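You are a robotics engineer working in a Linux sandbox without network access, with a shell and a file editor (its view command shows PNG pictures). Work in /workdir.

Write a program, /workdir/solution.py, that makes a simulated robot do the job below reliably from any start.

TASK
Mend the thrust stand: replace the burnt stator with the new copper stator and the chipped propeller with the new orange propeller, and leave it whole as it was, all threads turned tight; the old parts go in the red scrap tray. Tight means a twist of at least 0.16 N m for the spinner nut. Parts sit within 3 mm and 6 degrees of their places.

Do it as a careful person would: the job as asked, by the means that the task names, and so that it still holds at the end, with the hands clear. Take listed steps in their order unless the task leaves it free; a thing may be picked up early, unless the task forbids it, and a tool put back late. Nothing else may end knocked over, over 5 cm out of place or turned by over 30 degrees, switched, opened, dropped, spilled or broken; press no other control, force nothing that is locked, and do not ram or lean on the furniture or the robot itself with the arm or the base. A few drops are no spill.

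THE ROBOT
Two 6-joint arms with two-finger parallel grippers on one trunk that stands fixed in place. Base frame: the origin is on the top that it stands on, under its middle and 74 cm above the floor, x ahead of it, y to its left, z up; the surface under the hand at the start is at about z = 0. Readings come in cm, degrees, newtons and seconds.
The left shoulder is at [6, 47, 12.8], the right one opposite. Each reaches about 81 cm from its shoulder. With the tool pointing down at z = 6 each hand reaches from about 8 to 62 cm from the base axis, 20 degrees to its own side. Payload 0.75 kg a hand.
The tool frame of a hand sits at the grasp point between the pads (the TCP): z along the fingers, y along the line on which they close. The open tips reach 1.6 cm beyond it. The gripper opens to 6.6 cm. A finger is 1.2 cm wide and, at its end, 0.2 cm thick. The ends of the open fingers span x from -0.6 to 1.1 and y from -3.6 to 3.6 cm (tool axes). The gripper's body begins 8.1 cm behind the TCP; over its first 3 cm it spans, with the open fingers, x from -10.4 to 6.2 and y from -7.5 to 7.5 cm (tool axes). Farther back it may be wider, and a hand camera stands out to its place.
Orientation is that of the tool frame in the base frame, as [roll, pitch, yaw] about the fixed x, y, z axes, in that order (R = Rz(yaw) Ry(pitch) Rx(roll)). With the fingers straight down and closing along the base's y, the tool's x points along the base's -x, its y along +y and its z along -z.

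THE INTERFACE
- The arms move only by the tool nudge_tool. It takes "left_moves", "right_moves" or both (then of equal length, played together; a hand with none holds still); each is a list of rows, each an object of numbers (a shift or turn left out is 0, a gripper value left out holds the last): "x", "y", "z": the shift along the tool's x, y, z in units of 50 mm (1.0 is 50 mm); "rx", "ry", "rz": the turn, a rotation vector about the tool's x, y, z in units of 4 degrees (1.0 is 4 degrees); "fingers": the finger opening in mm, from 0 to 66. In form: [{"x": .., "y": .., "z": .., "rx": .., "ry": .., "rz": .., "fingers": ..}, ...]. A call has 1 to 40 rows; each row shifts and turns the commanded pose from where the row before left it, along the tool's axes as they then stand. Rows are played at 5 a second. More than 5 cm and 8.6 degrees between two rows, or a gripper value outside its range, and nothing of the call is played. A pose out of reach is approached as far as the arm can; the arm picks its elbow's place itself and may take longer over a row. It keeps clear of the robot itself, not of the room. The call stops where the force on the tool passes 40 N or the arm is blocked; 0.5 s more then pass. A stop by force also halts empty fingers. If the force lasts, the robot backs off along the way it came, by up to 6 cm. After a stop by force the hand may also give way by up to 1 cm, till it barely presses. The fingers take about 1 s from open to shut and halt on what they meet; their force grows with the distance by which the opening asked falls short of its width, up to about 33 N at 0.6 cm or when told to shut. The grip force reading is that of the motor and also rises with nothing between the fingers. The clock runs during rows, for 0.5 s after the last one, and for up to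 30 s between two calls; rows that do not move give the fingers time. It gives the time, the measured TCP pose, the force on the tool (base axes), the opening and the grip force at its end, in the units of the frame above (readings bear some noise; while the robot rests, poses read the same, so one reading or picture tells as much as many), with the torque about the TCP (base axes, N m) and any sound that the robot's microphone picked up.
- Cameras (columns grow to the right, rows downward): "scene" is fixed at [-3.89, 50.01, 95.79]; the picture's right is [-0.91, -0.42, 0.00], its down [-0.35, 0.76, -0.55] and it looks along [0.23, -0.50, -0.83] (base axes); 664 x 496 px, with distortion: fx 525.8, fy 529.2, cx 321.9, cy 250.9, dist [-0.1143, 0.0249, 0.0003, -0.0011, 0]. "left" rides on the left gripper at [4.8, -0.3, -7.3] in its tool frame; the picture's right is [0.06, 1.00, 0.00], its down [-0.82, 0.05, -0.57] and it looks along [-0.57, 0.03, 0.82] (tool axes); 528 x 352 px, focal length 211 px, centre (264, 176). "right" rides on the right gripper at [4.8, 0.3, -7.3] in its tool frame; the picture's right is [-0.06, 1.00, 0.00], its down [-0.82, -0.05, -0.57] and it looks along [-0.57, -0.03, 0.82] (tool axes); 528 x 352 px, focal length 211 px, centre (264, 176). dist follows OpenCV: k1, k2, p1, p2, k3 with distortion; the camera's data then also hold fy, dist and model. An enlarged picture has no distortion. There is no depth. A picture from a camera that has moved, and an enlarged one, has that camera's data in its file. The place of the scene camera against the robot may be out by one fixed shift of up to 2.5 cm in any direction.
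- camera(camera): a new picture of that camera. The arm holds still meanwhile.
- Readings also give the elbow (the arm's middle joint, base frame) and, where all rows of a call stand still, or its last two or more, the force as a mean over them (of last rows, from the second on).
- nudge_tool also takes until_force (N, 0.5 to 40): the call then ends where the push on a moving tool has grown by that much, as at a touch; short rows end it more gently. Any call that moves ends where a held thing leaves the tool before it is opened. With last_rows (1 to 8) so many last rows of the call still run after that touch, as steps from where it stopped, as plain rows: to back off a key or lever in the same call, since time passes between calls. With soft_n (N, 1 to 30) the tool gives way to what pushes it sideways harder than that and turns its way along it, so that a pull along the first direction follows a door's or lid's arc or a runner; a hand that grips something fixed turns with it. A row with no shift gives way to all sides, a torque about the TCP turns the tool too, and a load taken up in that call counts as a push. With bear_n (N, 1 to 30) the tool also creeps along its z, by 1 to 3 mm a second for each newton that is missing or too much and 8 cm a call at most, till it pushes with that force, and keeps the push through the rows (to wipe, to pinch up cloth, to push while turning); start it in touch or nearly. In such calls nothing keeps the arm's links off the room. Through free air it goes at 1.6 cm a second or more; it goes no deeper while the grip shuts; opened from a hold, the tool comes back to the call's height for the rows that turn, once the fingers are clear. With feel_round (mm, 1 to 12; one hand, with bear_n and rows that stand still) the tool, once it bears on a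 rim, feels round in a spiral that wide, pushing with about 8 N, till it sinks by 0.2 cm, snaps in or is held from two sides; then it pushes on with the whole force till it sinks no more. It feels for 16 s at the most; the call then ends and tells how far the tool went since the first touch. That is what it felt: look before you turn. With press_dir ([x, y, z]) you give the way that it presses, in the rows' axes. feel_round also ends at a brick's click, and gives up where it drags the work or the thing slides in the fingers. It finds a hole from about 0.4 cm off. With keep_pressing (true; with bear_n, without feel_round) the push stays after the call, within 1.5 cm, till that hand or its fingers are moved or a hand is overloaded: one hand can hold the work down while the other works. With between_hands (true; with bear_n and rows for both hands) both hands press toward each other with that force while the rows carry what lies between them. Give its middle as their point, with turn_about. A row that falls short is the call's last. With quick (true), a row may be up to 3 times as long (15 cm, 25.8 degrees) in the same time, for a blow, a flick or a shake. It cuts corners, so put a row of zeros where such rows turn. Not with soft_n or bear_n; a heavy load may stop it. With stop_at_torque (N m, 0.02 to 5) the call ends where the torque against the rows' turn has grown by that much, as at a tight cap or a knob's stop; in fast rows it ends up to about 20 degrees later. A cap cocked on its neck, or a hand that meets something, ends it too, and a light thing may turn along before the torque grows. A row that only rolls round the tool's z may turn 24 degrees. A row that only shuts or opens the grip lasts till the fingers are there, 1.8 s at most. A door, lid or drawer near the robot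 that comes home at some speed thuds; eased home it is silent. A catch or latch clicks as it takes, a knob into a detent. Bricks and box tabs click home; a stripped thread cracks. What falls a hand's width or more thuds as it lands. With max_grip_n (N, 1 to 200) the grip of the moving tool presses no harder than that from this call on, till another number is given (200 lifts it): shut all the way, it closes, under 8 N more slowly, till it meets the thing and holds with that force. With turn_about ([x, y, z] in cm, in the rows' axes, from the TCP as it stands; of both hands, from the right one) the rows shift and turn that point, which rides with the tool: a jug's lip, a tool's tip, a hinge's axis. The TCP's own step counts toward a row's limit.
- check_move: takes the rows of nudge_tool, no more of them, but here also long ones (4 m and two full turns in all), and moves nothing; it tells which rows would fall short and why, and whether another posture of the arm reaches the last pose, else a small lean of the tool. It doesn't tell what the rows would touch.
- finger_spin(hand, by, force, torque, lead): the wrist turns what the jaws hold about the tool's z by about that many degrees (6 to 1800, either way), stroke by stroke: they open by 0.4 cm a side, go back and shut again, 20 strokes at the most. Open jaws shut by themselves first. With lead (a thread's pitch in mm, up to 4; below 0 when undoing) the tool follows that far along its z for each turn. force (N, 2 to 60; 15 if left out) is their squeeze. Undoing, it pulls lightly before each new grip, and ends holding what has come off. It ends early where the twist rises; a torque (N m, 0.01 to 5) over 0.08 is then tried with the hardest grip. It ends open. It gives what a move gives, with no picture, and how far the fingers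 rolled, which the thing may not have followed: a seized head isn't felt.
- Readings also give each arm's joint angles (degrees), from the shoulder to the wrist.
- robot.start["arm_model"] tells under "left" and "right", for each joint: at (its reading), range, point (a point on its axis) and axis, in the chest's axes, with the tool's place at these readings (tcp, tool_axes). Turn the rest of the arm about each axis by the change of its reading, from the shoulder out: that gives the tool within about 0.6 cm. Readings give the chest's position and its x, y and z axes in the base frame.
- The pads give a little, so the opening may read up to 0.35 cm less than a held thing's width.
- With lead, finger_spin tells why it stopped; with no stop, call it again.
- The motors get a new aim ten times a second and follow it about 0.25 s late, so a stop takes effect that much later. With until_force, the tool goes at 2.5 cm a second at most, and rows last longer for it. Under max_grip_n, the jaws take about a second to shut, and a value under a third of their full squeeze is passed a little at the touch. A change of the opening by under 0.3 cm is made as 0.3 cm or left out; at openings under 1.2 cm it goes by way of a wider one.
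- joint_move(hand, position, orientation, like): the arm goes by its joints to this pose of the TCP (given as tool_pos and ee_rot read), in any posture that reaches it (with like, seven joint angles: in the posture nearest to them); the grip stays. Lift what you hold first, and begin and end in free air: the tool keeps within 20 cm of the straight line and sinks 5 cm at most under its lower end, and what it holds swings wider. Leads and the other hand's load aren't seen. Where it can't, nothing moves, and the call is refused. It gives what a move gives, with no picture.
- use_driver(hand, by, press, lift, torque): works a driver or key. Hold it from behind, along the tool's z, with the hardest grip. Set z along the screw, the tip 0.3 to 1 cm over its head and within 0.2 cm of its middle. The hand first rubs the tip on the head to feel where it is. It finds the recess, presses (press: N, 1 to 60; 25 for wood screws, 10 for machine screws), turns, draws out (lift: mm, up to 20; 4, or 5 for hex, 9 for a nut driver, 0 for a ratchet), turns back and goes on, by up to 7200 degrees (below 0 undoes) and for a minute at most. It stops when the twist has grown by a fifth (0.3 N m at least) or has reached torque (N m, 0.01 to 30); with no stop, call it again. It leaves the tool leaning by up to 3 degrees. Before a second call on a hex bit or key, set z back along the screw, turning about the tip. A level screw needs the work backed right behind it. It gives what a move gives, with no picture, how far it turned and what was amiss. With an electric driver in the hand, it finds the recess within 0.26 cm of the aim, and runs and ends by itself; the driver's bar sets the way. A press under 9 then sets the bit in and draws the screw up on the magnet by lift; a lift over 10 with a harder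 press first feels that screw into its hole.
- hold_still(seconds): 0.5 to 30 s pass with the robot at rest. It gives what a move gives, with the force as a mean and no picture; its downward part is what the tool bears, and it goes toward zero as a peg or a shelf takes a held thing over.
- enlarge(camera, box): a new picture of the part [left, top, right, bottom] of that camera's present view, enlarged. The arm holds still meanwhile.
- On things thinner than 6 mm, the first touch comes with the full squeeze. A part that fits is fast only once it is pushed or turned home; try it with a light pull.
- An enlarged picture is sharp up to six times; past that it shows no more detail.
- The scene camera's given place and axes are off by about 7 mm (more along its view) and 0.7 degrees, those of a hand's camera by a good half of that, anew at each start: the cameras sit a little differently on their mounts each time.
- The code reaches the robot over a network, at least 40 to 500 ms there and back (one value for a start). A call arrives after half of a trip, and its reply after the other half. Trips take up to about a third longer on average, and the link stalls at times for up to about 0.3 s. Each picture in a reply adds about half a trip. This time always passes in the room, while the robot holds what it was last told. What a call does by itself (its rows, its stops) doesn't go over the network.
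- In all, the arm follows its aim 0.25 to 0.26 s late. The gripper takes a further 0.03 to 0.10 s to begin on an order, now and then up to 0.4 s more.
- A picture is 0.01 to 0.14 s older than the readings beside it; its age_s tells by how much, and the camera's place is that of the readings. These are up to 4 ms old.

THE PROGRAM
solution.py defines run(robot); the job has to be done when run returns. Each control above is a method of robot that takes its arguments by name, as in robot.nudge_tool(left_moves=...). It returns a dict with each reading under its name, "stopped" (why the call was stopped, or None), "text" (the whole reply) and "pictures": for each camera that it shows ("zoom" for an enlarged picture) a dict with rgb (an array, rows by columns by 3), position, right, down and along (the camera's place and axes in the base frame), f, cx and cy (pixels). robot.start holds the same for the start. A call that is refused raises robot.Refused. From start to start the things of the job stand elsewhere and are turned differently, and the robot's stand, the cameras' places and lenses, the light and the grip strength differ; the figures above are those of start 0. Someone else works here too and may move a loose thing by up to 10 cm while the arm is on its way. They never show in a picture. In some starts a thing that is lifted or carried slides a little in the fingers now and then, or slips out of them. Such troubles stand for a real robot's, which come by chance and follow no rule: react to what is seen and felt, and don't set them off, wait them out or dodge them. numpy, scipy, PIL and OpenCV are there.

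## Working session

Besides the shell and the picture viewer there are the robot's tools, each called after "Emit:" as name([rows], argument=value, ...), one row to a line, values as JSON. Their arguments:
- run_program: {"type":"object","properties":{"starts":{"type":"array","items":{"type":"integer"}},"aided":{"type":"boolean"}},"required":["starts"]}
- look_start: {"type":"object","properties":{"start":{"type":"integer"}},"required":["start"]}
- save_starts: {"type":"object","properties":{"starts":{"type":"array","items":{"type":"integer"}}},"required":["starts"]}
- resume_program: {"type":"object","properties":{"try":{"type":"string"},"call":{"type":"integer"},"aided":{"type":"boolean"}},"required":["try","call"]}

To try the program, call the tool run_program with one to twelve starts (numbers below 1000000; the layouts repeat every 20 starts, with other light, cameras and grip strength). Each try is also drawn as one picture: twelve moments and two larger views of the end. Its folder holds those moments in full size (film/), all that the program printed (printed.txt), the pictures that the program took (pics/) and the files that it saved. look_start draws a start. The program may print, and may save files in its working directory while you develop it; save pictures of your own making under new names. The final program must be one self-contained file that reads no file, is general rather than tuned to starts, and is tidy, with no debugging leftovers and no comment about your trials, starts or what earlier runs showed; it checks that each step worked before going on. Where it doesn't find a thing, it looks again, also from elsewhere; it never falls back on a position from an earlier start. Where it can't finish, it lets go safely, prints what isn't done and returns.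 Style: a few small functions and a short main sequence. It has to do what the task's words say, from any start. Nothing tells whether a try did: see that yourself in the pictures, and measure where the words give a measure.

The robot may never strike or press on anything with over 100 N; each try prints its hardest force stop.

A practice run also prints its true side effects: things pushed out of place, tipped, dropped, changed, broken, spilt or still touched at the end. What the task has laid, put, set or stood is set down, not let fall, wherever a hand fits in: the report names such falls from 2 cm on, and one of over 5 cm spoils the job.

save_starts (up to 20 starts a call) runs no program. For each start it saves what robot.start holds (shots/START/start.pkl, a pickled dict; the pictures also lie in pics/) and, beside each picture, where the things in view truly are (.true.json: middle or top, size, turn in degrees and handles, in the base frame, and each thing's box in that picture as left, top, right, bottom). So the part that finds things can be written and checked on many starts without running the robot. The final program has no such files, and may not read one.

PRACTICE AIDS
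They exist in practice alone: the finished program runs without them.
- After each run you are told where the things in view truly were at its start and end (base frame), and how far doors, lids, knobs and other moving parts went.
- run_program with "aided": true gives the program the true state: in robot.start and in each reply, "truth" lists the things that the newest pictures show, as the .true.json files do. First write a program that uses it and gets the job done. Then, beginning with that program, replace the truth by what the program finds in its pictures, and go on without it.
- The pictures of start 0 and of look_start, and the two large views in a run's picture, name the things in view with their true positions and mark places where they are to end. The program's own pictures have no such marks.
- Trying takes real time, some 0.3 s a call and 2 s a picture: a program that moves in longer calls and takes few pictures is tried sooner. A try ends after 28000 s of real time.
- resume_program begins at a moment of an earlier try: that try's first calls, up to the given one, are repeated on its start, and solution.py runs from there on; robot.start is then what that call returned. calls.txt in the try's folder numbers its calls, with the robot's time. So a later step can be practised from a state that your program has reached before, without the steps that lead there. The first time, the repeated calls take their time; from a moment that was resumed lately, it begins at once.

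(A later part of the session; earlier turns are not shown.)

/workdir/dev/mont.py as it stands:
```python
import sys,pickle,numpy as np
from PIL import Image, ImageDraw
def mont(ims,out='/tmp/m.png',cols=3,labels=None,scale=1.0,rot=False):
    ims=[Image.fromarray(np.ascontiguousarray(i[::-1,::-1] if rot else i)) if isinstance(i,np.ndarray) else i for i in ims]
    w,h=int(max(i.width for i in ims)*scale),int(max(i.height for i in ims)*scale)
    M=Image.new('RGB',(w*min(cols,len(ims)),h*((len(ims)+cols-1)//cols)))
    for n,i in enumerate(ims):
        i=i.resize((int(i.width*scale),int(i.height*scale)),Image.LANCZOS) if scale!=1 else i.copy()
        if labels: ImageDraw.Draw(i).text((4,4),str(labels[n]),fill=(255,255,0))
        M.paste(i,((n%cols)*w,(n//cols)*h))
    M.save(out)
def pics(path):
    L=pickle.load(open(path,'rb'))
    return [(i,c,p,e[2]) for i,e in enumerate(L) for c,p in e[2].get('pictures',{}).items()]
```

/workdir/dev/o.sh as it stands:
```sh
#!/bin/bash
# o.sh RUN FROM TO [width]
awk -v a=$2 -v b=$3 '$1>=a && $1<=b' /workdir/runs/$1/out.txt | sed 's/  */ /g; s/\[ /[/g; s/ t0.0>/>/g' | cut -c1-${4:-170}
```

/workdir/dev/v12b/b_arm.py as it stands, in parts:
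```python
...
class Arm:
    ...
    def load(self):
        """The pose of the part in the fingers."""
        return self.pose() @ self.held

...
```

Emit:
run_program(starts=[240,241,242,243,244,245,246,247,248,249,250,251], aided=true)

```text
start 240: the program ran to its end; ended at 1218 s after 655 calls; force stops 0; side effects: none; picture: runs/053_start240/film.png
truly, at the start (base frame, cm): new copper stator middle [15.0, -18.6, 1.2], turned 33.0 degrees; motor bell middle [30.0, -8.0, 8.5], turned -90.0 degrees; knurled drive hub middle [30.0, -8.0, 10.7], turned -90.0 degrees; new orange propeller middle [32.9, -29.7, 0.6], turned -126.0 degrees; red prop washer middle [30.0, -8.0, 12.8], turned -90.0 degrees; spinner nut middle [30.0, -8.0, 14.9], turned -90.0 degrees; burnt stator middle [30.0, -8.0, 7.8], turned -90.0 degrees; chipped propeller middle [30.0, -8.0, 11.9], turned -90.0 degrees; red scrap tray top [38.4, 26.3, 0.4], turned -89.0 degrees; red scrap tray middle [38.4, 26.3, 1.5], turned -89.0 degrees; thrust stand leaflet middle [60.5, -1.8, 13.3], turned -87.0 degrees
truly, at the end (base frame, cm): new copper stator middle [30.0, -8.0, 7.8], turned 30.0 degrees; motor bell middle [30.0, -8.0, 8.5], turned 31.0 degrees; knurled drive hub middle [30.0, -8.1, 10.7], turned -89.0 degrees; new orange propeller middle [30.0, -8.0, 11.9], turned -90.0 degrees; red prop washer middle [30.0, -8.1, 12.8], turned -67.0 degrees; spinner nut middle [30.0, -8.0, 14.9], turned 47.0 degrees; burnt stator middle [40.6, 25.7, 1.6], turned 0.0 degrees; chipped propeller middle [35.1, 25.8, 1.0], turned -89.0 degrees; red scrap tray middle [38.4, 26.3, 1.5], turned -89.0 degrees
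Trying again: emulated slip at [ 12.00 -17.00  18.00]
Trying again: the new orange propeller has been moved
   [call 643 nudge_tool stopped: stopped in row 37 (right hand): the torque grew by the amount asked; the commanded pose is now the measured one]
   [call 651 nudge_tool stopped: stopped in row 3 (right hand): the torque grew by the amount asked; the commanded pose is now the measured one]
The thrust stand is mended.

start 241: the program ran to its end; ended at 1363 s after 773 calls; force stops 0; side effects: none; picture: runs/053_start241/film.png
truly, at the start (base frame, cm): new copper stator middle [41.4, -34.5, 1.2], turned -23.0 degrees; motor bell middle [35.0, -3.0, 8.5], turned -90.0 degrees; knurled drive hub middle [35.0, -3.0, 10.7], turned -90.0 degrees; new orange propeller middle [16.7, -20.3, 0.6], turned -155.0 degrees; red prop washer middle [35.0, -3.0, 12.8], turned -90.0 degrees; spinner nut middle [35.0, -3.0, 14.9], turned -90.0 degrees; burnt stator middle [35.0, -3.0, 7.8], turned -90.0 degrees; chipped propeller middle [35.0, -3.0, 11.9], turned -90.0 degrees; red scrap tray top [30.3, 27.8, 0.4], turned -89.0 degrees; red scrap tray middle [30.3, 27.8, 1.5], turned -89.0 degrees; thrust stand leaflet middle [67.7, -14.5, 13.3], turned -85.0 degrees
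truly, at the end (base frame, cm): new copper stator middle [35.1, -3.0, 7.8], turned -121.0 degrees; motor bell middle [35.0, -2.9, 8.5], turned -90.0 degrees; knurled drive hub middle [35.0, -3.0, 10.7], turned -90.0 degrees; new orange propeller middle [35.0, -3.0, 11.9], turned -91.0 degrees; red prop washer middle [35.0, -3.0, 12.8], turned -90.0 degrees; spinner nut middle [35.0, -3.0, 14.9], turned 126.0 degrees; burnt stator middle [27.4, 27.6, 1.6], turned 89.0 degrees; chipped propeller middle [32.9, 27.4, 1.0], turned 103.0 degrees; red scrap tray top [30.6, 27.1, 0.4], turned -89.0 degrees; red scrap tray middle [30.6, 27.1, 1.5], turned -89.0 degrees; thrust stand leaflet middle [67.7, -14.5, 13.3], turned -85.0 degrees
Trying again: emulated slip of the chipped propeller at [ 35.80  15.00  17.70]
Trying again: the chipped propeller has been moved
Trying again: the chipped propeller has been moved
Trying again: emulated slip at [ 13.00 -13.00  19.00]
Trying again: emulated slip of the burnt stator at [ 27.60  27.40   1.80]
   [call 760 nudge_tool stopped: stopped in row 16 (right hand): the torque grew by the amount asked; the commanded pose is now the measured one]
   [call 769 nudge_tool stopped: stopped in row 4 (right hand): the torque grew by the amount asked; the commanded pose is now the measured one]
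The thrust stand is mended.

start 242: the program ran to its end; ended at 705 s after 406 calls; force stops 0; side effects: none; picture: runs/053_start242/film.png
truly, at the start (base frame, cm): new copper stator middle [24.6, -16.5, 1.2], turned -163.0 degrees; motor bell middle [25.0, 2.0, 8.5], turned -90.0 degrees; knurled drive hub middle [25.0, 2.0, 10.7], turned -90.0 degrees; new orange propeller middle [27.2, -30.2, 0.6], turned 174.0 degrees; red prop washer middle [25.0, 2.0, 12.8], turned -90.0 degrees; spinner nut middle [25.0, 2.0, 14.9], turned -90.0 degrees; burnt stator middle [25.0, 2.0, 7.8], turned -90.0 degrees; chipped propeller middle [25.0, 2.0, 11.9], turned -90.0 degrees; red scrap tray top [30.5, 29.5, 0.4], turned -91.0 degrees; thrust stand leaflet middle [54.7, -8.5, 13.3], turned -88.0 degrees; red scrap tray middle [30.5, 29.5, 1.5], turned -91.0 degrees
truly, at the end (base frame, cm): new copper stator middle [24.6, -16.5, 1.2], turned -163.0 degrees; motor bell middle [28.4, 12.2, 3.6], turned -81.0 degrees; knurled drive hub middle [3.6, 18.2, 0.6], turned -110.0 degrees; new orange propeller middle [27.2, -30.2, 0.6], turned 174.0 degrees; red prop washer middle [14.5, 23.1, 0.4], turned 30.0 degrees; spinner nut middle [12.2, 14.6, 1.7], turned 166.0 degrees; burnt stator middle [25.0, 2.0, 7.8], turned -90.0 degrees; chipped propeller middle [27.4, 29.5, 1.0], turned -89.0 degrees; red scrap tray top [30.5, 29.5, 0.4], turned -91.0 degrees; red scrap tray middle [30.5, 29.5, 1.5], turned -91.0 degrees; thrust stand leaflet middle [54.7, -8.5, 13.3], turned -88.0 degrees
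Trying again: emulated slip at [ 37.00  16.00  31.00]
Stopped: the motor bell is not to be found
Not done: put aside the motor bell; scrap the burnt stator; mount the new copper stator; mount the motor bell; mount the knurled drive hub; mount the new orange propeller; mount the red prop washer; mount the spinner nut

start 243: the program ran to its end; ended at 1553 s after 749 calls; force stops 0; side effects: none; picture: runs/053_start243/film.png
truly, at the start (base frame, cm): new copper stator middle [25.1, -29.7, 1.2], turned 38.0 degrees; motor bell middle [30.0, 2.0, 8.5], turned -90.0 degrees; knurled drive hub middle [30.0, 2.0, 10.7], turned -90.0 degrees; new orange propeller middle [31.2, -11.7, 0.6], turned -170.0 degrees; red prop washer middle [30.0, 2.0, 12.8], turned -90.0 degrees; spinner nut middle [30.0, 2.0, 14.9], turned -90.0 degrees; burnt stator middle [30.0, 2.0, 7.8], turned -90.0 degrees; chipped propeller middle [30.0, 2.0, 11.9], turned -90.0 degrees; red scrap tray top [45.2, 29.6, 0.4], turned -110.0 degrees; thrust stand leaflet middle [58.0, -13.1, 13.3], turned -84.0 degrees; red scrap tray middle [45.2, 29.6, 1.5], turned -110.0 degrees
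truly, at the end (base frame, cm): new copper stator middle [30.0, 2.0, 7.8], turned 30.0 degrees; motor bell middle [30.0, 2.0, 8.5], turned -150.0 degrees; knurled drive hub middle [30.1, 2.0, 10.7], turned 27.0 degrees; new orange propeller middle [30.0, 2.0, 11.9], turned -91.0 degrees; red prop washer middle [30.0, 2.0, 12.8], turned 179.0 degrees; spinner nut middle [30.0, 2.0, 14.9], turned 157.0 degrees; burnt stator middle [47.1, 27.9, 1.6], turned -20.0 degrees; chipped propeller middle [42.3, 29.7, 1.0], turned -109.0 degrees; red scrap tray top [46.1, 30.0, 0.4], turned -109.0 degrees; red scrap tray middle [46.1, 30.0, 1.5], turned -109.0 degrees; thrust stand leaflet middle [58.0, -13.1, 13.3], turned -84.0 degrees
Trying again: emulated slip at [ 13.00  18.00  19.00]
Trying again: emulated slip of the knurled drive hub at [ 30.50   2.10  15.60]
   [call 739 nudge_tool stopped: stopped in row 36 (left hand): the torque grew by the amount asked; the commanded pose is now the measured one]
   [call 745 nudge_tool stopped: stopped in row 4 (left hand): the torque grew by the amount asked; the commanded pose is now the measured one]
The thrust stand is mended.

start 244: the program ran to its end; ended at 737 s after 394 calls; force stops 0; side effects: ts bell is still touched; picture: runs/053_start244/film.png
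truly, at the start (base frame, cm): new copper stator middle [22.1, -26.0, 1.2], turned 6.0 degrees; motor bell middle [10.0, -8.0, 8.5], turned -90.0 degrees; knurled drive hub middle [10.0, -8.0, 10.7], turned -90.0 degrees; new orange propeller middle [-7.6, -16.7, 0.6], turned 159.0 degrees; red prop washer middle [10.0, -8.0, 12.8], turned -90.0 degrees; spinner nut middle [10.0, -8.0, 14.9], turned -90.0 degrees; chipped propeller middle [10.0, -8.0, 11.9], turned -90.0 degrees; red scrap tray top [17.4, 22.1, 0.4], turned -79.0 degrees; thrust stand leaflet middle [40.9, -7.1, 13.3], turned -91.0 degrees; red scrap tray middle [17.4, 22.1, 1.5], turned -79.0 degrees
truly, at the end (base frame, cm): new copper stator middle [22.3, -26.1, 1.2], turned 3.0 degrees; motor bell middle [21.3, -4.3, 19.3], turned 93.0 degrees; knurled drive hub middle [39.6, -43.2, 0.6], turned -91.0 degrees; new orange propeller middle [-7.6, -16.7, 0.6], turned 159.0 degrees; red prop washer middle [30.8, -41.9, 0.4], turned -75.0 degrees; spinner nut middle [-7.4, -25.4, 1.7], turned -108.0 degrees; burnt stator middle [10.0, -8.0, 7.8], turned -90.0 degrees; chipped propeller middle [14.2, 21.5, 1.0], turned -79.0 degrees; red scrap tray top [17.4, 22.1, 0.4], turned -79.0 degrees; thrust stand leaflet middle [41.1, -7.0, 13.3], turned -91.0 degrees; red scrap tray middle [17.4, 22.1, 1.5], turned -79.0 degrees
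Trying again: emulated slip at [ 11.00 -19.00  19.00]
Trying again: the left hand cannot reach its goal
Trying again: the left hand cannot reach its goal
Trying again: the left hand cannot reach its goal
Trying again: the left hand cannot reach its goal
Trying again: the left hand cannot reach its goal
Trying again: the left hand cannot reach its goal
Trying again: the left hand cannot reach its goal
Trying again: the left hand cannot reach its goal
Stopped: the motor bell cannot be brought to its place
Not done: put aside the motor bell; scrap the burnt stator; mount the new copper stator; mount the motor bell; mount the knurled drive hub; mount the new orange propeller; mount the red prop washer; mount the spinner nut
The hands could not be taken away: the left hand cannot reach its goal

start 245: the program ran to its end; ended at 1426 s after 910 calls; force stops 0; side effects: ts burnt stator was dropped, not set down; burnt stator was let fall 14 cm into its place; picture: runs/053_start245/film.png
truly, at the start (base frame, cm): new copper stator middle [16.3, -36.5, 1.2], turned -48.0 degrees; motor bell middle [30.0, -8.0, 8.5], turned -90.0 degrees; knurled drive hub middle [30.0, -8.0, 10.7], turned -90.0 degrees; new orange propeller middle [29.2, -25.9, 0.6], turned 162.0 degrees; red prop washer middle [30.0, -8.0, 12.8], turned -90.0 degrees; spinner nut middle [30.0, -8.0, 14.9], turned -90.0 degrees; burnt stator middle [30.0, -8.0, 7.8], turned -90.0 degrees; chipped propeller middle [30.0, -8.0, 11.9], turned -90.0 degrees; red scrap tray top [36.0, 22.4, 0.4], turned -90.0 degrees; thrust stand leaflet middle [58.0, -9.7, 13.3], turned -96.0 degrees; red scrap tray middle [36.0, 22.4, 1.5], turned -90.0 degrees
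truly, at the end (base frame, cm): new copper stator middle [16.3, -36.5, 1.2], turned -48.0 degrees; motor bell middle [3.2, -19.2, 1.7], turned -91.0 degrees; knurled drive hub middle [29.2, -34.7, 0.6], turned -91.0 degrees; new orange propeller middle [29.2, -25.9, 0.6], turned 162.0 degrees; red prop washer middle [11.8, -18.6, 0.4], turned -91.0 degrees; spinner nut middle [16.3, -10.5, 1.7], turned 55.0 degrees; burnt stator middle [29.2, 17.6, 2.7], turned 104.0 degrees; chipped propeller middle [32.5, 22.3, 1.0], turned -91.0 degrees; red scrap tray top [35.6, 22.4, 0.4], turned -91.0 degrees; red scrap tray middle [35.6, 22.4, 1.5], turned -91.0 degrees; thrust stand leaflet middle [58.0, -9.7, 13.3], turned -96.0 degrees
Trying again: emulated slip at [  2.00 -19.00   7.00]
Trying again: emulated slip of the burnt stator at [ 33.90  16.50  17.10]
Trying again: the burnt stator has been moved
Stopped: the burnt stator is not to be found
Not done: scrap the burnt stator; mount the new copper stator; mount the motor bell; mount the knurled drive hub; mount the new orange propeller; mount the red prop washer; mount the spinner nut

start 246: the program ran to its end; ended at 1189 s after 723 calls; force stops 0; side effects: none; picture: runs/053_start246/film.png
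truly, at the start (base frame, cm): new copper stator middle [48.3, -30.6, 1.2], turned 60.0 degrees; motor bell middle [30.0, 2.0, 8.5], turned -90.0 degrees; knurled drive hub middle [30.0, 2.0, 10.7], turned -90.0 degrees; new orange propeller middle [41.8, -8.7, 0.6], turned 69.0 degrees; red prop washer middle [30.0, 2.0, 12.8], turned -90.0 degrees; spinner nut middle [30.0, 2.0, 14.9], turned -90.0 degrees; burnt stator middle [30.0, 2.0, 7.8], turned -90.0 degrees; chipped propeller middle [30.0, 2.0, 11.9], turned -90.0 degrees; red scrap tray top [31.5, 33.8, 0.4], turned -110.0 degrees; red scrap tray middle [31.5, 33.8, 1.5], turned -110.0 degrees; thrust stand leaflet middle [62.6, -2.8, 13.3], turned -91.0 degrees
truly, at the end (base frame, cm): new copper stator middle [30.1, 2.0, 7.8], turned 60.0 degrees; motor bell middle [30.0, 2.1, 8.5], turned 88.0 degrees; knurled drive hub middle [30.0, 2.0, 10.7], turned -90.0 degrees; new orange propeller middle [29.9, 2.0, 11.9], turned 89.0 degrees; red prop washer middle [29.9, 2.0, 12.8], turned -85.0 degrees; spinner nut middle [30.0, 2.0, 14.9], turned 114.0 degrees; burnt stator middle [28.2, 34.2, 1.6], turned -21.0 degrees; chipped propeller middle [33.4, 32.4, 1.0], turned -111.0 degrees; red scrap tray top [31.5, 33.8, 0.4], turned -110.0 degrees; red scrap tray middle [31.5, 33.8, 1.5], turned -110.0 degrees
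Trying again: emulated slip of the spinner nut at [ 17.90   9.40   2.30]
Trying again: emulated slip of the red prop washer at [ 25.00   6.80  18.40]
Trying again: emulated slip at [ 15.00  12.00  19.00]
Trying again: the spinner nut has been moved
   [call 712 nudge_tool stopped: stopped in row 36 (left hand): the torque grew by the amount asked; the commanded pose is now the measured one]
   [call 719 nudge_tool stopped: stopped in row 3 (left hand): the torque grew by the amount asked; the commanded pose is now the measured one]
The thrust stand is mended.

start 247: the program ran to its end; ended at 1055 s after 628 calls; force stops 0; side effects: none; picture: runs/053_start247/film.png
truly, at the start (base frame, cm): new copper stator middle [14.3, -24.5, 1.2], turned 68.0 degrees; motor bell middle [35.0, -8.0, 8.5], turned -90.0 degrees; knurled drive hub middle [35.0, -8.0, 10.7], turned -90.0 degrees; new orange propeller middle [44.9, -20.8, 0.6], turned 80.0 degrees; red prop washer middle [35.0, -8.0, 12.8], turned -90.0 degrees; spinner nut middle [35.0, -8.0, 14.9], turned -90.0 degrees; burnt stator middle [35.0, -8.0, 7.8], turned -90.0 degrees; chipped propeller middle [35.0, -8.0, 11.9], turned -90.0 degrees; red scrap tray top [35.2, 26.2, 0.4], turned -89.0 degrees; red scrap tray middle [35.2, 26.2, 1.5], turned -89.0 degrees
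truly, at the end (base frame, cm): new copper stator middle [34.9, -8.0, 7.8], turned 60.0 degrees; motor bell middle [34.9, -8.0, 8.5], turned -89.0 degrees; knurled drive hub middle [35.0, -8.0, 10.7], turned -90.0 degrees; new orange propeller middle [35.0, -8.1, 11.9], turned 89.0 degrees; red prop washer middle [35.0, -8.0, 12.8], turned -90.0 degrees; spinner nut middle [35.0, -8.0, 14.9], turned 27.0 degrees; burnt stator middle [32.5, 26.1, 1.6], turned -2.0 degrees; chipped propeller middle [37.9, 25.9, 1.0], turned 90.0 degrees; red scrap tray middle [35.2, 26.2, 1.5], turned -89.0 degrees
Trying again: emulated slip of the chipped propeller at [ 37.40  27.00   1.90]
Trying again: emulated slip at [ 25.00 -24.00  11.00]
Trying again: the new copper stator has been moved
   [call 618 nudge_tool stopped: stopped in row 34 (right hand): the torque grew by the amount asked; the commanded pose is now the measured one]
   [call 624 nudge_tool stopped: stopped in row 3 (right hand): the torque grew by the amount asked; the commanded pose is now the measured one]
The thrust stand is mended.

start 248: the program ran to its end; ended at 1544 s after 778 calls; force stops 5, the hardest at 40 N; side effects: none; picture: runs/053_start248/film.png
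truly, at the start (base frame, cm): new copper stator middle [45.2, -15.8, 1.2], turned 98.0 degrees; motor bell middle [35.0, -3.0, 8.5], turned -90.0 degrees; knurled drive hub middle [35.0, -3.0, 10.7], turned -90.0 degrees; new orange propeller middle [24.5, -28.1, 0.6], turned 124.0 degrees; red prop washer middle [35.0, -3.0, 12.8], turned -90.0 degrees; spinner nut middle [35.0, -3.0, 14.9], turned -90.0 degrees; burnt stator middle [35.0, -3.0, 7.8], turned -90.0 degrees; chipped propeller middle [35.0, -3.0, 11.9], turned -90.0 degrees; red scrap tray top [27.4, 25.0, 0.4], turned -70.0 degrees; red scrap tray middle [27.4, 25.0, 1.5], turned -70.0 degrees; thrust stand leaflet middle [65.0, -4.5, 13.3], turned -84.0 degrees
truly, at the end (base frame, cm): new copper stator middle [35.1, -3.0, 7.8], turned 90.0 degrees; motor bell middle [35.1, -3.0, 8.5], turned -89.0 degrees; knurled drive hub middle [35.0, -3.0, 10.7], turned 8.0 degrees; new orange propeller middle [35.0, -3.0, 11.9], turned -88.0 degrees; red prop washer middle [35.0, -3.0, 12.8], turned -83.0 degrees; spinner nut middle [35.0, -3.0, 14.9], turned 76.0 degrees; burnt stator middle [29.6, 25.6, 1.6], turned 21.0 degrees; chipped propeller middle [24.3, 23.9, 1.0], turned 113.0 degrees; red scrap tray middle [27.4, 25.0, 1.5], turned -70.0 degrees
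Trying again: emulated slip of the red prop washer at [ 36.30 -16.20  18.40]
   [call 206 nudge_tool stopped: stopped in row 5 (right hand): the force on the tool passed its limit at 40 N (the readings are from after the stop); the commanded pose is now the measured one]
Trying again: the fingers have missed the red prop washer
   [call 234 nudge_tool stopped: stopped in row 5 (right hand): the force on the tool passed its limit at 40 N (the readings are from after the stop); the commanded pose is now the measured one]
Trying again: the fingers have missed the red prop washer
   [call 262 nudge_tool stopped: stopped in row 6 (right hand): the force on the tool passed its limit at 40 N (the readings are from after the stop); the commanded pose is now the measured one]
Trying again: the fingers have missed the red prop washer
   [call 291 nudge_tool stopped: stopped in row 4 (right hand): the force on the tool passed its limit at 40 N (the readings are from after the stop); the commanded pose is now the measured one]
Trying again: the fingers have missed the red prop washer
   [call 319 nudge_tool stopped: stopped in row 5 (right hand): the force on the tool passed its limit at 40 N (the readings are from after the stop); the commanded pose is now the measured one]
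Trying again: the fingers have missed the red prop washer
Trying again: emulated slip at [ 44.00 -26.00   3.00]
Trying again: the new copper stator has been moved
   [call 768 nudge_tool stopped: stopped in row 4 (right hand): the torque grew by the amount asked; the commanded pose is now the measured one]
   [call 774 nudge_tool stopped: stopped in row 7 (right hand): the torque grew by the amount asked; the commanded pose is now the measured one]
The thrust stand is mended.

start 249: the program ran to its end; ended at 1167 s after 677 calls; force stops 0; side effects: none; picture: runs/053_start249/film.png
truly, at the start (base frame, cm): new copper stator middle [29.5, -27.5, 1.2], turned -164.0 degrees; motor bell middle [30.0, -8.0, 8.5], turned -90.0 degrees; knurled drive hub middle [30.0, -8.0, 10.7], turned -90.0 degrees; new orange propeller middle [40.7, -47.4, 0.6], turned -25.0 degrees; red prop washer middle [30.0, -8.0, 12.8], turned -90.0 degrees; spinner nut middle [30.0, -8.0, 14.9], turned -90.0 degrees; burnt stator middle [30.0, -8.0, 7.8], turned -90.0 degrees; chipped propeller middle [30.0, -8.0, 11.9], turned -90.0 degrees; red scrap tray top [33.7, 27.4, 0.4], turned -85.0 degrees; thrust stand leaflet middle [51.4, -16.7, 13.3], turned -102.0 degrees; red scrap tray middle [33.7, 27.4, 1.5], turned -85.0 degrees
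truly, at the end (base frame, cm): new copper stator middle [30.0, -8.0, 7.8], turned -151.0 degrees; motor bell middle [30.0, -8.0, 8.5], turned -90.0 degrees; knurled drive hub middle [30.0, -8.0, 10.7], turned -91.0 degrees; new orange propeller middle [30.0, -8.0, 11.9], turned 89.0 degrees; red prop washer middle [30.0, -8.0, 12.8], turned -91.0 degrees; spinner nut middle [30.0, -8.0, 14.9], turned 44.0 degrees; burnt stator middle [36.5, 27.2, 1.6], turned 6.0 degrees; chipped propeller middle [30.7, 26.6, 1.0], turned -84.0 degrees; red scrap tray top [33.7, 27.4, 0.4], turned -85.0 degrees; red scrap tray middle [33.7, 27.4, 1.5], turned -85.0 degrees; thrust stand leaflet middle [51.4, -16.7, 13.3], turned -102.0 degrees
Trying again: emulated slip at [  6.00 -19.00   6.00]
Trying again: emulated slip of the new copper stator at [ 29.40 -24.70  30.00]
Trying again: the motor bell has been moved
Trying again: the fingers have missed the motor bell
   [call 663 nudge_tool stopped: stopped in row 20 (right hand): the torque grew by the amount asked; the commanded pose is now the measured one]
   [call 671 nudge_tool stopped: stopped in row 3 (right hand): the torque grew by the amount asked; the commanded pose is now the measured one]
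The thrust stand is mended.

start 250: the program ran to its end; ended at 683 s after 385 calls; force stops 0; side effects: none; picture: runs/053_start250/film.png
truly, at the start (base frame, cm): new copper stator middle [15.7, -11.7, 1.2], turned -22.0 degrees; motor bell middle [30.0, -8.0, 8.5], turned -90.0 degrees; knurled drive hub middle [30.0, -8.0, 10.7], turned -90.0 degrees; new orange propeller middle [40.4, -37.2, 0.6], turned 168.0 degrees; red prop washer middle [30.0, -8.0, 12.8], turned -90.0 degrees; spinner nut middle [30.0, -8.0, 14.9], turned -90.0 degrees; burnt stator middle [30.0, -8.0, 7.8], turned -90.0 degrees; chipped propeller middle [30.0, -8.0, 11.9], turned -90.0 degrees; red scrap tray top [26.4, 26.2, 0.4], turned -91.0 degrees; red scrap tray middle [26.4, 26.2, 1.5], turned -91.0 degrees; thrust stand leaflet middle [63.4, -3.7, 13.3], turned -89.0 degrees
truly, at the end (base frame, cm): new copper stator middle [15.5, -11.6, 1.2], turned -22.0 degrees; motor bell middle [5.4, -6.1, 2.6], turned 109.0 degrees; knurled drive hub middle [38.8, -26.4, 0.6], turned -89.0 degrees; new orange propeller middle [40.4, -37.2, 0.6], turned 168.0 degrees; red prop washer middle [16.7, -21.4, 0.4], turned -90.0 degrees; spinner nut middle [30.2, -26.6, 1.7], turned -177.0 degrees; burnt stator middle [30.0, -8.0, 7.8], turned -90.0 degrees; chipped propeller middle [29.2, 26.0, 1.0], turned -90.0 degrees; red scrap tray top [26.4, 26.2, 0.4], turned -91.0 degrees; red scrap tray middle [26.4, 26.2, 1.5], turned -91.0 degrees
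Trying again: emulated slip at [ 18.00 -14.00  19.00]
Stopped: the motor bell is not to be found
Not done: put aside the motor bell; scrap the burnt stator; mount the new copper stator; mount the motor bell; mount the knurled drive hub; mount the new orange propeller; mount the red prop washer; mount the spinner nut

start 251: the program ran to its end; ended at 1497 s after 676 calls; force stops 0; side effects: none; picture: runs/053_start251/film.png
truly, at the start (base frame, cm): new copper stator middle [17.3, -23.6, 1.2], turned 103.0 degrees; motor bell middle [30.0, 2.0, 8.5], turned -90.0 degrees; knurled drive hub middle [30.0, 2.0, 10.7], turned -90.0 degrees; new orange propeller middle [12.3, 3.1, 0.6], turned -74.0 degrees; red prop washer middle [30.0, 2.0, 12.8], turned -90.0 degrees; spinner nut middle [30.0, 2.0, 14.9], turned -90.0 degrees; burnt stator middle [30.0, 2.0, 7.8], turned -90.0 degrees; chipped propeller middle [30.0, 2.0, 11.9], turned -90.0 degrees; red scrap tray top [43.6, 34.5, 0.4], turned -109.0 degrees; red scrap tray middle [43.6, 34.5, 1.5], turned -109.0 degrees; thrust stand leaflet middle [57.7, -5.3, 13.3], turned -92.0 degrees
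truly, at the end (base frame, cm): new copper stator middle [30.0, 2.0, 7.8], turned 90.0 degrees; motor bell middle [30.0, 1.9, 8.5], turned -90.0 degrees; knurled drive hub middle [30.0, 1.9, 10.7], turned -129.0 degrees; new orange propeller middle [30.0, 2.0, 11.9], turned 90.0 degrees; red prop washer middle [30.0, 1.9, 12.8], turned 37.0 degrees; spinner nut middle [30.0, 2.0, 14.9], turned -134.0 degrees; burnt stator middle [45.7, 33.1, 1.6], turned -19.0 degrees; chipped propeller middle [40.6, 35.0, 1.0], turned -108.0 degrees; red scrap tray top [43.6, 34.5, 0.4], turned -109.0 degrees; red scrap tray middle [43.6, 34.5, 1.5], turned -109.0 degrees
   [call 179 nudge_tool stopped: stopped in row 35 (left hand): the held thing left the tool; the commanded pose is now the measured one]
Trying again: the red prop washer has slipped from the fingers
Trying again: emulated slip at [ 29.00  25.00  19.00]
Trying again: emulated slip of the new copper stator at [ 32.10   2.20  14.30]
   [call 665 nudge_tool stopped: stopped in row 19 (left hand): the torque grew by the amount asked; the commanded pose is now the measured one]
   [call 672 nudge_tool stopped: stopped in row 7 (left hand): the torque grew by the amount asked; the commanded pose is now the measured one]
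The thrust stand is mended.
```

```bash
cd /workdir && f(){ dev/o.sh $1 $2 $3 175 | grep -v -E "roll|still_free|> find|1.600 -> None" | head -$4; echo; }; grep -n "! " runs/053_start244/out.txt | head -5 | cut -c1-150; f 053_start244 335 394 28; grep -E "tumbled" runs/053_start242/out.txt | sed 's/  */ /g' | cut -c1-150 | head -8; echo; grep -E "tumbled|sightings" runs/053_start250/out.txt | sed 's/  */ /g' | cut -c1-150 | tail -12; echo; grep -E "tumbled burnt|inspect burnt.*-> <" runs/053_start245/out.txt | sed 's/  */ /g' | cut -c1-170 | head -24;  f 053_start248 190 240 24
```

```text
115: 315      ! set_down Lost('emulated slip at [ 11.00 -19.00  19.00]')
140: 369      ! set_down Stuck('the left hand cannot reach its goal')
144: 373      ! set_down Stuck('the left hand cannot reach its goal')
148: 376      ! set_down Stuck('the left hand cannot reach its goal')
152: 379      ! set_down Stuck('the left hand cannot reach its goal')
 335 inspect motor bell <[29.04 -22.15 0.13] -10.2 t3.8> 1.200 -> <[28.98 -22.17 0.05] -8.0 t3.8> score 0.54 truth [28.40 -21.50 0.05] yaw -98.0 tilt 180
 337 inspect motor bell <[28.98 -22.17 0.05] -8.0 t3.8> 0.500 -> <[28.92 -22.13 0.04] -6.6 t3.8> score 0.52 truth [28.40 -21.50 0.05] yaw -98.0 tilt 180
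 340 settle <[27.91 -22.04 3.23] 173.2 t23.8> -> None miss [-0.01 -0.05 0.09] tilt 0.3 F [0.7, 2.5, -3.4]
 341 shut_on motor bell -> None at <[28.89 -22.16 1.97] 172.8 t24.1> gap 5.13 F [1.2, -0.1, 0.5] M -0.01
 343 inspect motor bell <[29.07 -22.08 2.03] -7.0 t3.9> 0.700 0.900 1.500 -> <[28.99 -22.05 2.03] -8.1 t2.7> score 0.46 truth [28.50 -21.50 1.95] yaw -98.0 tilt 180
 343 > turn_over t=
 349 inspect motor bell <[35.04 -3.20 39.17] -179.8 t79.6> 2.500 -> <[35.22 -2.75 39.06] 177.8 t77.6> score 0.70 truth [34.40 -0.50 37.85] yaw -80.0 tilt 78
 351 inspect motor bell <[35.22 -2.75 39.06] 177.8 t77.6> 1.200 -> <[35.25 -2.78 39.02] 178.4 t77.5> score 0.73 truth [34.40 -0.50 37.85] yaw -80.0 tilt 78
 353 inspect motor bell <[35.25 -2.78 39.02] 178.4 t77.5> 0.600 -> <[35.25 -2.80 39.01] 178.1 t78.0> score 0.72 truth [34.40 -0.50 37.75] yaw -80.0 tilt 78
 355 shut_on motor bell -> None at <[35.38 -1.50 39.49] -93.4 t78.0> gap 5.13 F [-1.0, 4.0, -0.7] M -0.11
 359 > set_down free_spot t=689.4
 359 free_spot motor bell -> <[24.50 -2.00 0.00] 0.0> 
 362 free_spot motor bell -> <[23.50 2.00 0.00] 0.0> 
 364 free_spot motor bell -> <[24.00 -10.50 0.00] 0.0> 
 369 ! set_down Stuck('the left hand cannot reach its goal')
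 369 > set_down free_spot t=712.9
 369 free_spot motor bell -> <[24.00 -10.50 0.00] 0.0> 
 373 ! set_down Stuck('the left hand cannot reach its goal')
 373 > set_down free_spot t=716.7
 373 free_spot motor bell -> <[24.00 -10.50 0.00] 0.0> 
 376 ! set_down Stuck('the left hand cannot reach its goal')
 376 > set_down free_spot t=719.5
 376 free_spot motor bell -> <[24.00 -10.50 0.00] 0.0> 
 379 ! set_down Stuck('the left hand cannot reach its goal')
 379 > set_down free_spot t=722.3
 379 free_spot motor bell -> <[24.00 -10.50 0.00] 0.0> 
 382 ! set_down Stuck('the left hand cannot reach its goal')
 382 > set_down free_spot t=725.2

 290 tumbled motor bell <[ 28.00 12.50 0.00] 0.0 t0.0> -> None mid None truth [28.4, 12.2, 3.6] yaw -81.0 tilt 90
 327 tumbled motor bell <[ 29.50 12.00 0.00] 0.0 t0.0> -> None mid None truth [28.4, 12.2, 3.6] yaw -81.0 tilt 90
 366 tumbled motor bell <[ 29.50 12.50 0.00] 0.0 t0.0> -> None mid None truth [28.4, 12.2, 3.6] yaw -81.0 tilt 90
 402 tumbled motor bell <[ 30.00 12.00 0.00] 0.0 t0.0> -> None mid None truth [28.4, 12.2, 3.6] yaw -81.0 tilt 90

 259 sightings motor bell (view, view, view) <[ 18.08 -13.82 0.00] 0.0 t0.0> -> (<[ 5.00 -6.00 0.00] 0.0 t0.0>) 
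 265 tumbled motor bell <[ 5.00 -6.00 0.00] 0.0 t0.0> -> None mid None truth [5.4, -6.1, 2.6] yaw 109.0 tilt 90
 268 sightings motor bell (view) <[ 5.00 -6.00 0.00] 0.0 t0.0> -> () 
 298 sightings motor bell [12] <[ 18.08 -13.82 0.00] 0.0 t0.0> -> (<[ 6.00 -6.00 0.00] 0.0 t0.0>) 
 304 tumbled motor bell <[ 6.00 -6.00 0.00] 0.0 t0.0> -> None mid None truth [5.4, -6.1, 2.6] yaw 109.0 tilt 90
 307 sightings motor bell (view) <[ 6.00 -6.00 0.00] 0.0 t0.0> -> () 
 336 sightings motor bell [12] <[ 18.08 -13.82 0.00] 0.0 t0.0> -> (<[ 6.00 -6.50 0.00] 0.0 t0.0>) 
 341 tumbled motor bell <[ 6.00 -6.50 0.00] 0.0 t0.0> -> None mid None truth [5.4, -6.1, 2.6] yaw 109.0 tilt 90
 344 sightings motor bell (view) <[ 6.00 -6.50 0.00] 0.0 t0.0> -> () 
 374 sightings motor bell [12] <[ 18.08 -13.82 0.00] 0.0 t0.0> -> (<[ 5.50 -6.00 0.00] 0.0 t0.0>) 
 379 tumbled motor bell <[ 5.50 -6.00 0.00] 0.0 t0.0> -> None mid None truth [5.4, -6.1, 2.6] yaw 109.0 tilt 90
 382 sightings motor bell (view) <[ 5.50 -6.00 0.00] 0.0 t0.0> -> () 

 303 inspect burnt stator <[28.54 -7.83 13.95] 0.8 t1.0> 0.700 0.900 1.500 -> <[28.57 -7.96 13.97] 0.8 t3.0> score 0.49 truth [30.00 -8.00 14.00] yaw -90.0 tilt 1
 324 tumbled burnt stator <[ 27.50 17.50 0.00] 0.0 t0.0> -> None mid None truth [29.2, 17.6, 2.7] yaw 104.0 tilt 128
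 332 tumbled burnt stator <[15.00 -6.50 0.00] 0.0 t0.0> -> None mid None truth [29.2, 17.6, 2.7] yaw 104.0 tilt 128
 340 tumbled burnt stator <[ 11.00 -13.50 0.00] 0.0 t0.0> -> None mid None truth [29.2, 17.6, 2.7] yaw 104.0 tilt 128
 347 tumbled burnt stator <[ 71.50 42.50 0.00] 0.0 t0.0> -> None mid None truth [29.2, 17.6, 2.7] yaw 104.0 tilt 128
 354 tumbled burnt stator <[ 7.50 -21.00 0.00] 0.0 t0.0> -> None mid None truth [29.2, 17.6, 2.7] yaw 104.0 tilt 128
 387 tumbled burnt stator <[30.50 -3.50 0.00] 0.0 t0.0> -> None mid None truth [29.2, 17.6, 2.7] yaw 104.0 tilt 128
 393 tumbled burnt stator <[ 33.00 0.50 0.00] 0.0 t0.0> -> None mid None truth [29.2, 17.6, 2.7] yaw 104.0 tilt 128
 401 tumbled burnt stator <[ 46.50 -27.50 0.00] 0.0 t0.0> -> None mid None truth [29.2, 17.6, 2.7] yaw 104.0 tilt 128
 410 tumbled burnt stator <[ 50.00 10.50 0.00] 0.0 t0.0> -> None mid None truth [29.2, 17.6, 2.7] yaw 104.0 tilt 128
 418 tumbled burnt stator <[ 45.50 0.00 0.00] 0.0 t0.0> -> None mid None truth [29.2, 17.6, 2.7] yaw 104.0 tilt 128
 426 tumbled burnt stator <[ 2.50 -3.00 0.00] 0.0 t0.0> -> None mid None truth [29.2, 17.6, 2.7] yaw 104.0 tilt 128
 434 tumbled burnt stator <[ 26.50 -13.50 0.00] 0.0 t0.0> -> None mid None truth [29.2, 17.6, 2.7] yaw 104.0 tilt 128
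 440 tumbled burnt stator <[ 24.00 -16.50 0.00] 0.0 t0.0> -> None mid None truth [29.2, 17.6, 2.7] yaw 104.0 tilt 128
 476 tumbled burnt stator <[ 62.00 -57.50 0.00] 0.0 t0.0> -> None mid None truth [29.2, 17.6, 2.7] yaw 104.0 tilt 128
 484 tumbled burnt stator <[ 50.00 10.50 0.00] 0.0 t0.0> -> None mid None truth [29.2, 17.6, 2.7] yaw 104.0 tilt 128
 492 tumbled burnt stator <[ 45.50 0.50 0.00] 0.0 t0.0> -> None mid None truth [29.2, 17.6, 2.7] yaw 104.0 tilt 128
 499 tumbled burnt stator <[ 29.50 -13.50 0.00] 0.0 t0.0> -> None mid None truth [29.2, 17.6, 2.7] yaw 104.0 tilt 128
 505 tumbled burnt stator <[ 24.50 -10.50 0.00] 0.0 t0.0> -> None mid None truth [29.2, 17.6, 2.7] yaw 104.0 tilt 128
 512 tumbled burnt stator <[ 47.00 -27.50 0.00] 0.0 t0.0> -> None mid None truth [29.2, 17.6, 2.7] yaw 104.0 tilt 128
 521 tumbled burnt stator <[ 2.50 -3.00 0.00] 0.0 t0.0> -> None mid None truth [29.2, 17.6, 2.7] yaw 104.0 tilt 128
 557 tumbled burnt stator <[30.00 -3.50 0.00] 0.0 t0.0> -> None mid None truth [29.2, 17.6, 2.7] yaw 104.0 tilt 128
 563 tumbled burnt stator <[ 33.50 0.50 0.00] 0.0 t0.0> -> None mid None truth [29.2, 17.6, 2.7] yaw 104.0 tilt 128
 572 tumbled burnt stator <[ 46.50 -27.50 0.00] 0.0 t0.0> -> None mid None truth [29.2, 17.6, 2.7] yaw 104.0 tilt 128
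 192 sightings red prop washer (view, view, view) <[36.12 -16.36 0.00] 0.0> -> [9] 
 195 inspect red prop washer <[37.50 -15.50 0.00] 0.0> 1.600 -> <[37.35 -15.46 -0.33] 0.0> score 0.60 truth [37.00 -14.90 0.05] yaw -77.0 tilt 0
 195 overturned red prop washer -> False truth {'name': 'motor bell', 'centre': [35.0, -3.0, 8.5], 'size': [5.2, 5.2, 3.3], 'yaw': -90.0, 'tilt': 0, 'foot_top_z': [6.8, 10.1]}
 195 free_spot red prop washer -> <[35.50 -22.00 0.00] 0.0> 
 195 plan red prop washer <[35.50 -22.00 0.00] 0.0> (left, right) -> (right, <[0.90 -0.52 1.77] -30.0 t30.0>) 
 199 inspect red prop washer <[37.35 -15.46 -0.33] 0.0> 1.200 -> <[37.33 -15.52 -0.06] 0.0> score 0.62 truth [37.00 -14.90 0.05] yaw -77.0 tilt 0
 201 inspect red prop washer <[37.33 -15.52 -0.06] 0.0> 0.500 -> <[37.33 -15.55 -0.10] 0.0> score 0.63 truth [37.00 -14.90 0.05] yaw -77.0 tilt 0
 206 settle <[38.23 -16.07 1.68] -30.0 t30.0> -> None miss [0.01 0.14 0.75] tilt 1.9 F [2.1, -0.8, 5.9]
 208 ! shut_on Lost('the fingers have missed the red prop washer')
 220 sightings red prop washer (view, view, view) <[37.36 -15.44 0.00] 0.0> -> [8] 
 223 inspect red prop washer <[37.50 -15.50 0.00] 0.0> 1.600 -> <[37.37 -15.49 -0.27] 0.0> score 0.59 truth [37.00 -14.90 0.05] yaw -77.0 tilt 0
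 223 overturned red prop washer -> False truth {'name': 'motor bell', 'centre': [35.0, -3.0, 8.5], 'size': [5.2, 5.2, 3.3], 'yaw': -90.0, 'tilt': 0, 'foot_top_z': [6.8, 10.1]}
 223 free_spot red prop washer -> <[35.50 -22.00 0.00] 0.0> 
 223 plan red prop washer <[35.50 -22.00 0.00] 0.0> (left, right) -> (right, <[0.90 -0.52 1.77] -30.0 t30.0>) 
 227 inspect red prop washer <[37.37 -15.49 -0.27] 0.0> 1.200 -> <[37.32 -15.51 -0.12] 0.0> score 0.64 truth [37.00 -14.90 0.05] yaw -77.0 tilt 0
 229 inspect red prop washer <[37.32 -15.51 -0.12] 0.0> 0.500 -> <[37.31 -15.52 -0.10] 0.0> score 0.63 truth [37.00 -14.90 0.05] yaw -77.0 tilt 0
 234 settle <[38.21 -16.04 1.67] -30.0 t30.0> -> None miss [0.05 0.04 0.78] tilt 1.3 F [1.8, -1.0, 6.8]
 236 ! shut_on Lost('the fingers have missed the red prop washer')
```

```bash
cd /workdir && python3 - <<'EOF'
import sys,pickle; sys.path.insert(0,'dev')
from mont import *
ims=[];lab=[]
for run,ks in (('242',[290,327]),('250',[265,304]),('245',[324]),('248',[195,199,201]),('244',[362,364])):
    L=pickle.load(open('runs/053_start%s/log.pkl'%run,'rb'))
    for k in ks:
        for c,p in L[k][2].get('pictures',{}).items(): ims.append(p['rgb']); lab.append('%s %d'%(run,k))
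    if run=='244':
        for k in range(356,374):
            e=L[k]; r=e[2]; s='left' if 'left_moves' in e[1] else 'right'
            print(k,e[0],s,r.get(s+'_tool_pos'),r.get(s+'_ee_rot'),r.get(s+'_joint angles'),(r.get('stopped') or '')[:60],'OUT' if 'out of reach' in r.get('text','') else '')
mont(ims,'/tmp/m.png',4,lab,0.7)
EOF
dev/o.sh 053_start244 358 369 150
```

```text
356 nudge_tool right [36.27, -3.01, 40.25] [76.5, 4.1, -159.3] [34.7, 19.8, 0.0, 76.8, 105.1, 79.0, -13.8]  
357 nudge_tool right [38.27, -7.63, 39.46] [75.8, 4.1, -159.9] [28.5, 18.3, 0.0, 81.1, 105.2, 85.3, -15.1]  
358 nudge_tool right [31.71, -37.16, 33.05] [175.8, -0.1, -178.1] [18.0, -13.6, 0.0, 85.0, 4.2, 107.6, 17.4]  
359 nudge_tool right [31.89, -36.84, 25.91] [177.1, -0.7, -179.4] [19.3, -15.3, 0.0, 100.4, 3.0, 94.6, 18.8]  
360 nudge_tool left [19.91, 5.44, 32.69] [179.0, -1.5, 88.6] [72.1, 26.1, 0.0, 32.7, -1.7, 122.3, -20.2]  
361 nudge_tool left [23.28, -2.69, 20.3] [178.8, -1.7, 88.9] [71.5, 41.8, 0.0, 30.7, -1.8, 108.8, -20.3]  
362 camera right None None None  
363 nudge_tool left [22.84, -0.75, 19.57] [179.1, -2.0, 88.4] [71.2, 33.8, 0.0, 46.3, -1.6, 101.4, -20.7]  
364 camera right None None None  
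365 nudge_tool left [19.9, 6.94, 32.92] [179.2, -1.5, 88.5] [71.4, 21.2, 0.0, 40.4, -1.5, 119.5, -20.8]  
366 nudge_tool left [19.01, 5.94, 32.85] [-179.1, 0.7, -91.4] [72.9, 22.4, 0.0, 38.5, -1.2, 119.3, 160.9]  
367 nudge_tool left [21.94, -2.63, 20.03] [-179.4, 1.2, -91.4] [72.6, 38.7, 0.0, 36.8, -1.0, 105.4, 160.9]  
368 camera right None None None  
369 nudge_tool left [21.72, -3.65, 20.24] [-179.3, 0.9, -91.5] [73.1, 42.9, 0.0, 28.6, -1.0, 109.1, 161.3]  
370 nudge_tool left [22.11, -2.81, 19.49] [-179.6, 1.7, -91.4] [72.4, 39.7, 0.0, 36.0, -0.9, 105.6, 160.7]  
371 camera right None None None  
372 nudge_tool left [22.06, -2.64, 20.41] [-179.7, 1.3, -91.4] [72.3, 39.6, 0.0, 34.4, -0.7, 107.0, 160.7]  
373 nudge_tool left [21.58, -3.66, 20.45] [-179.5, 0.8, -91.5] [73.2, 43.1, 0.0, 27.9, -0.8, 109.6, 161.4]  
 359 > set_down free_spot t=689.4
 359 free_spot motor bell -> <[24.50 -2.00 0.00] 0.0> 
 362 still_free <[24.50 -2.00 0.00] 180.0> -> False 
 362 free_spot motor bell -> <[23.50 2.00 0.00] 0.0> 
 364 still_free <[23.50 2.00 0.00] 180.0> -> False 
 364 free_spot motor bell -> <[24.00 -10.50 0.00] 0.0> 
 368 still_free <[24.00 -10.50 0.00] 0.0> -> True 
 369 ! set_down Stuck('the left hand cannot reach its goal')
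 369 > set_down free_spot t=712.9
 369 free_spot motor bell -> <[24.00 -10.50 0.00] 0.0> 
```

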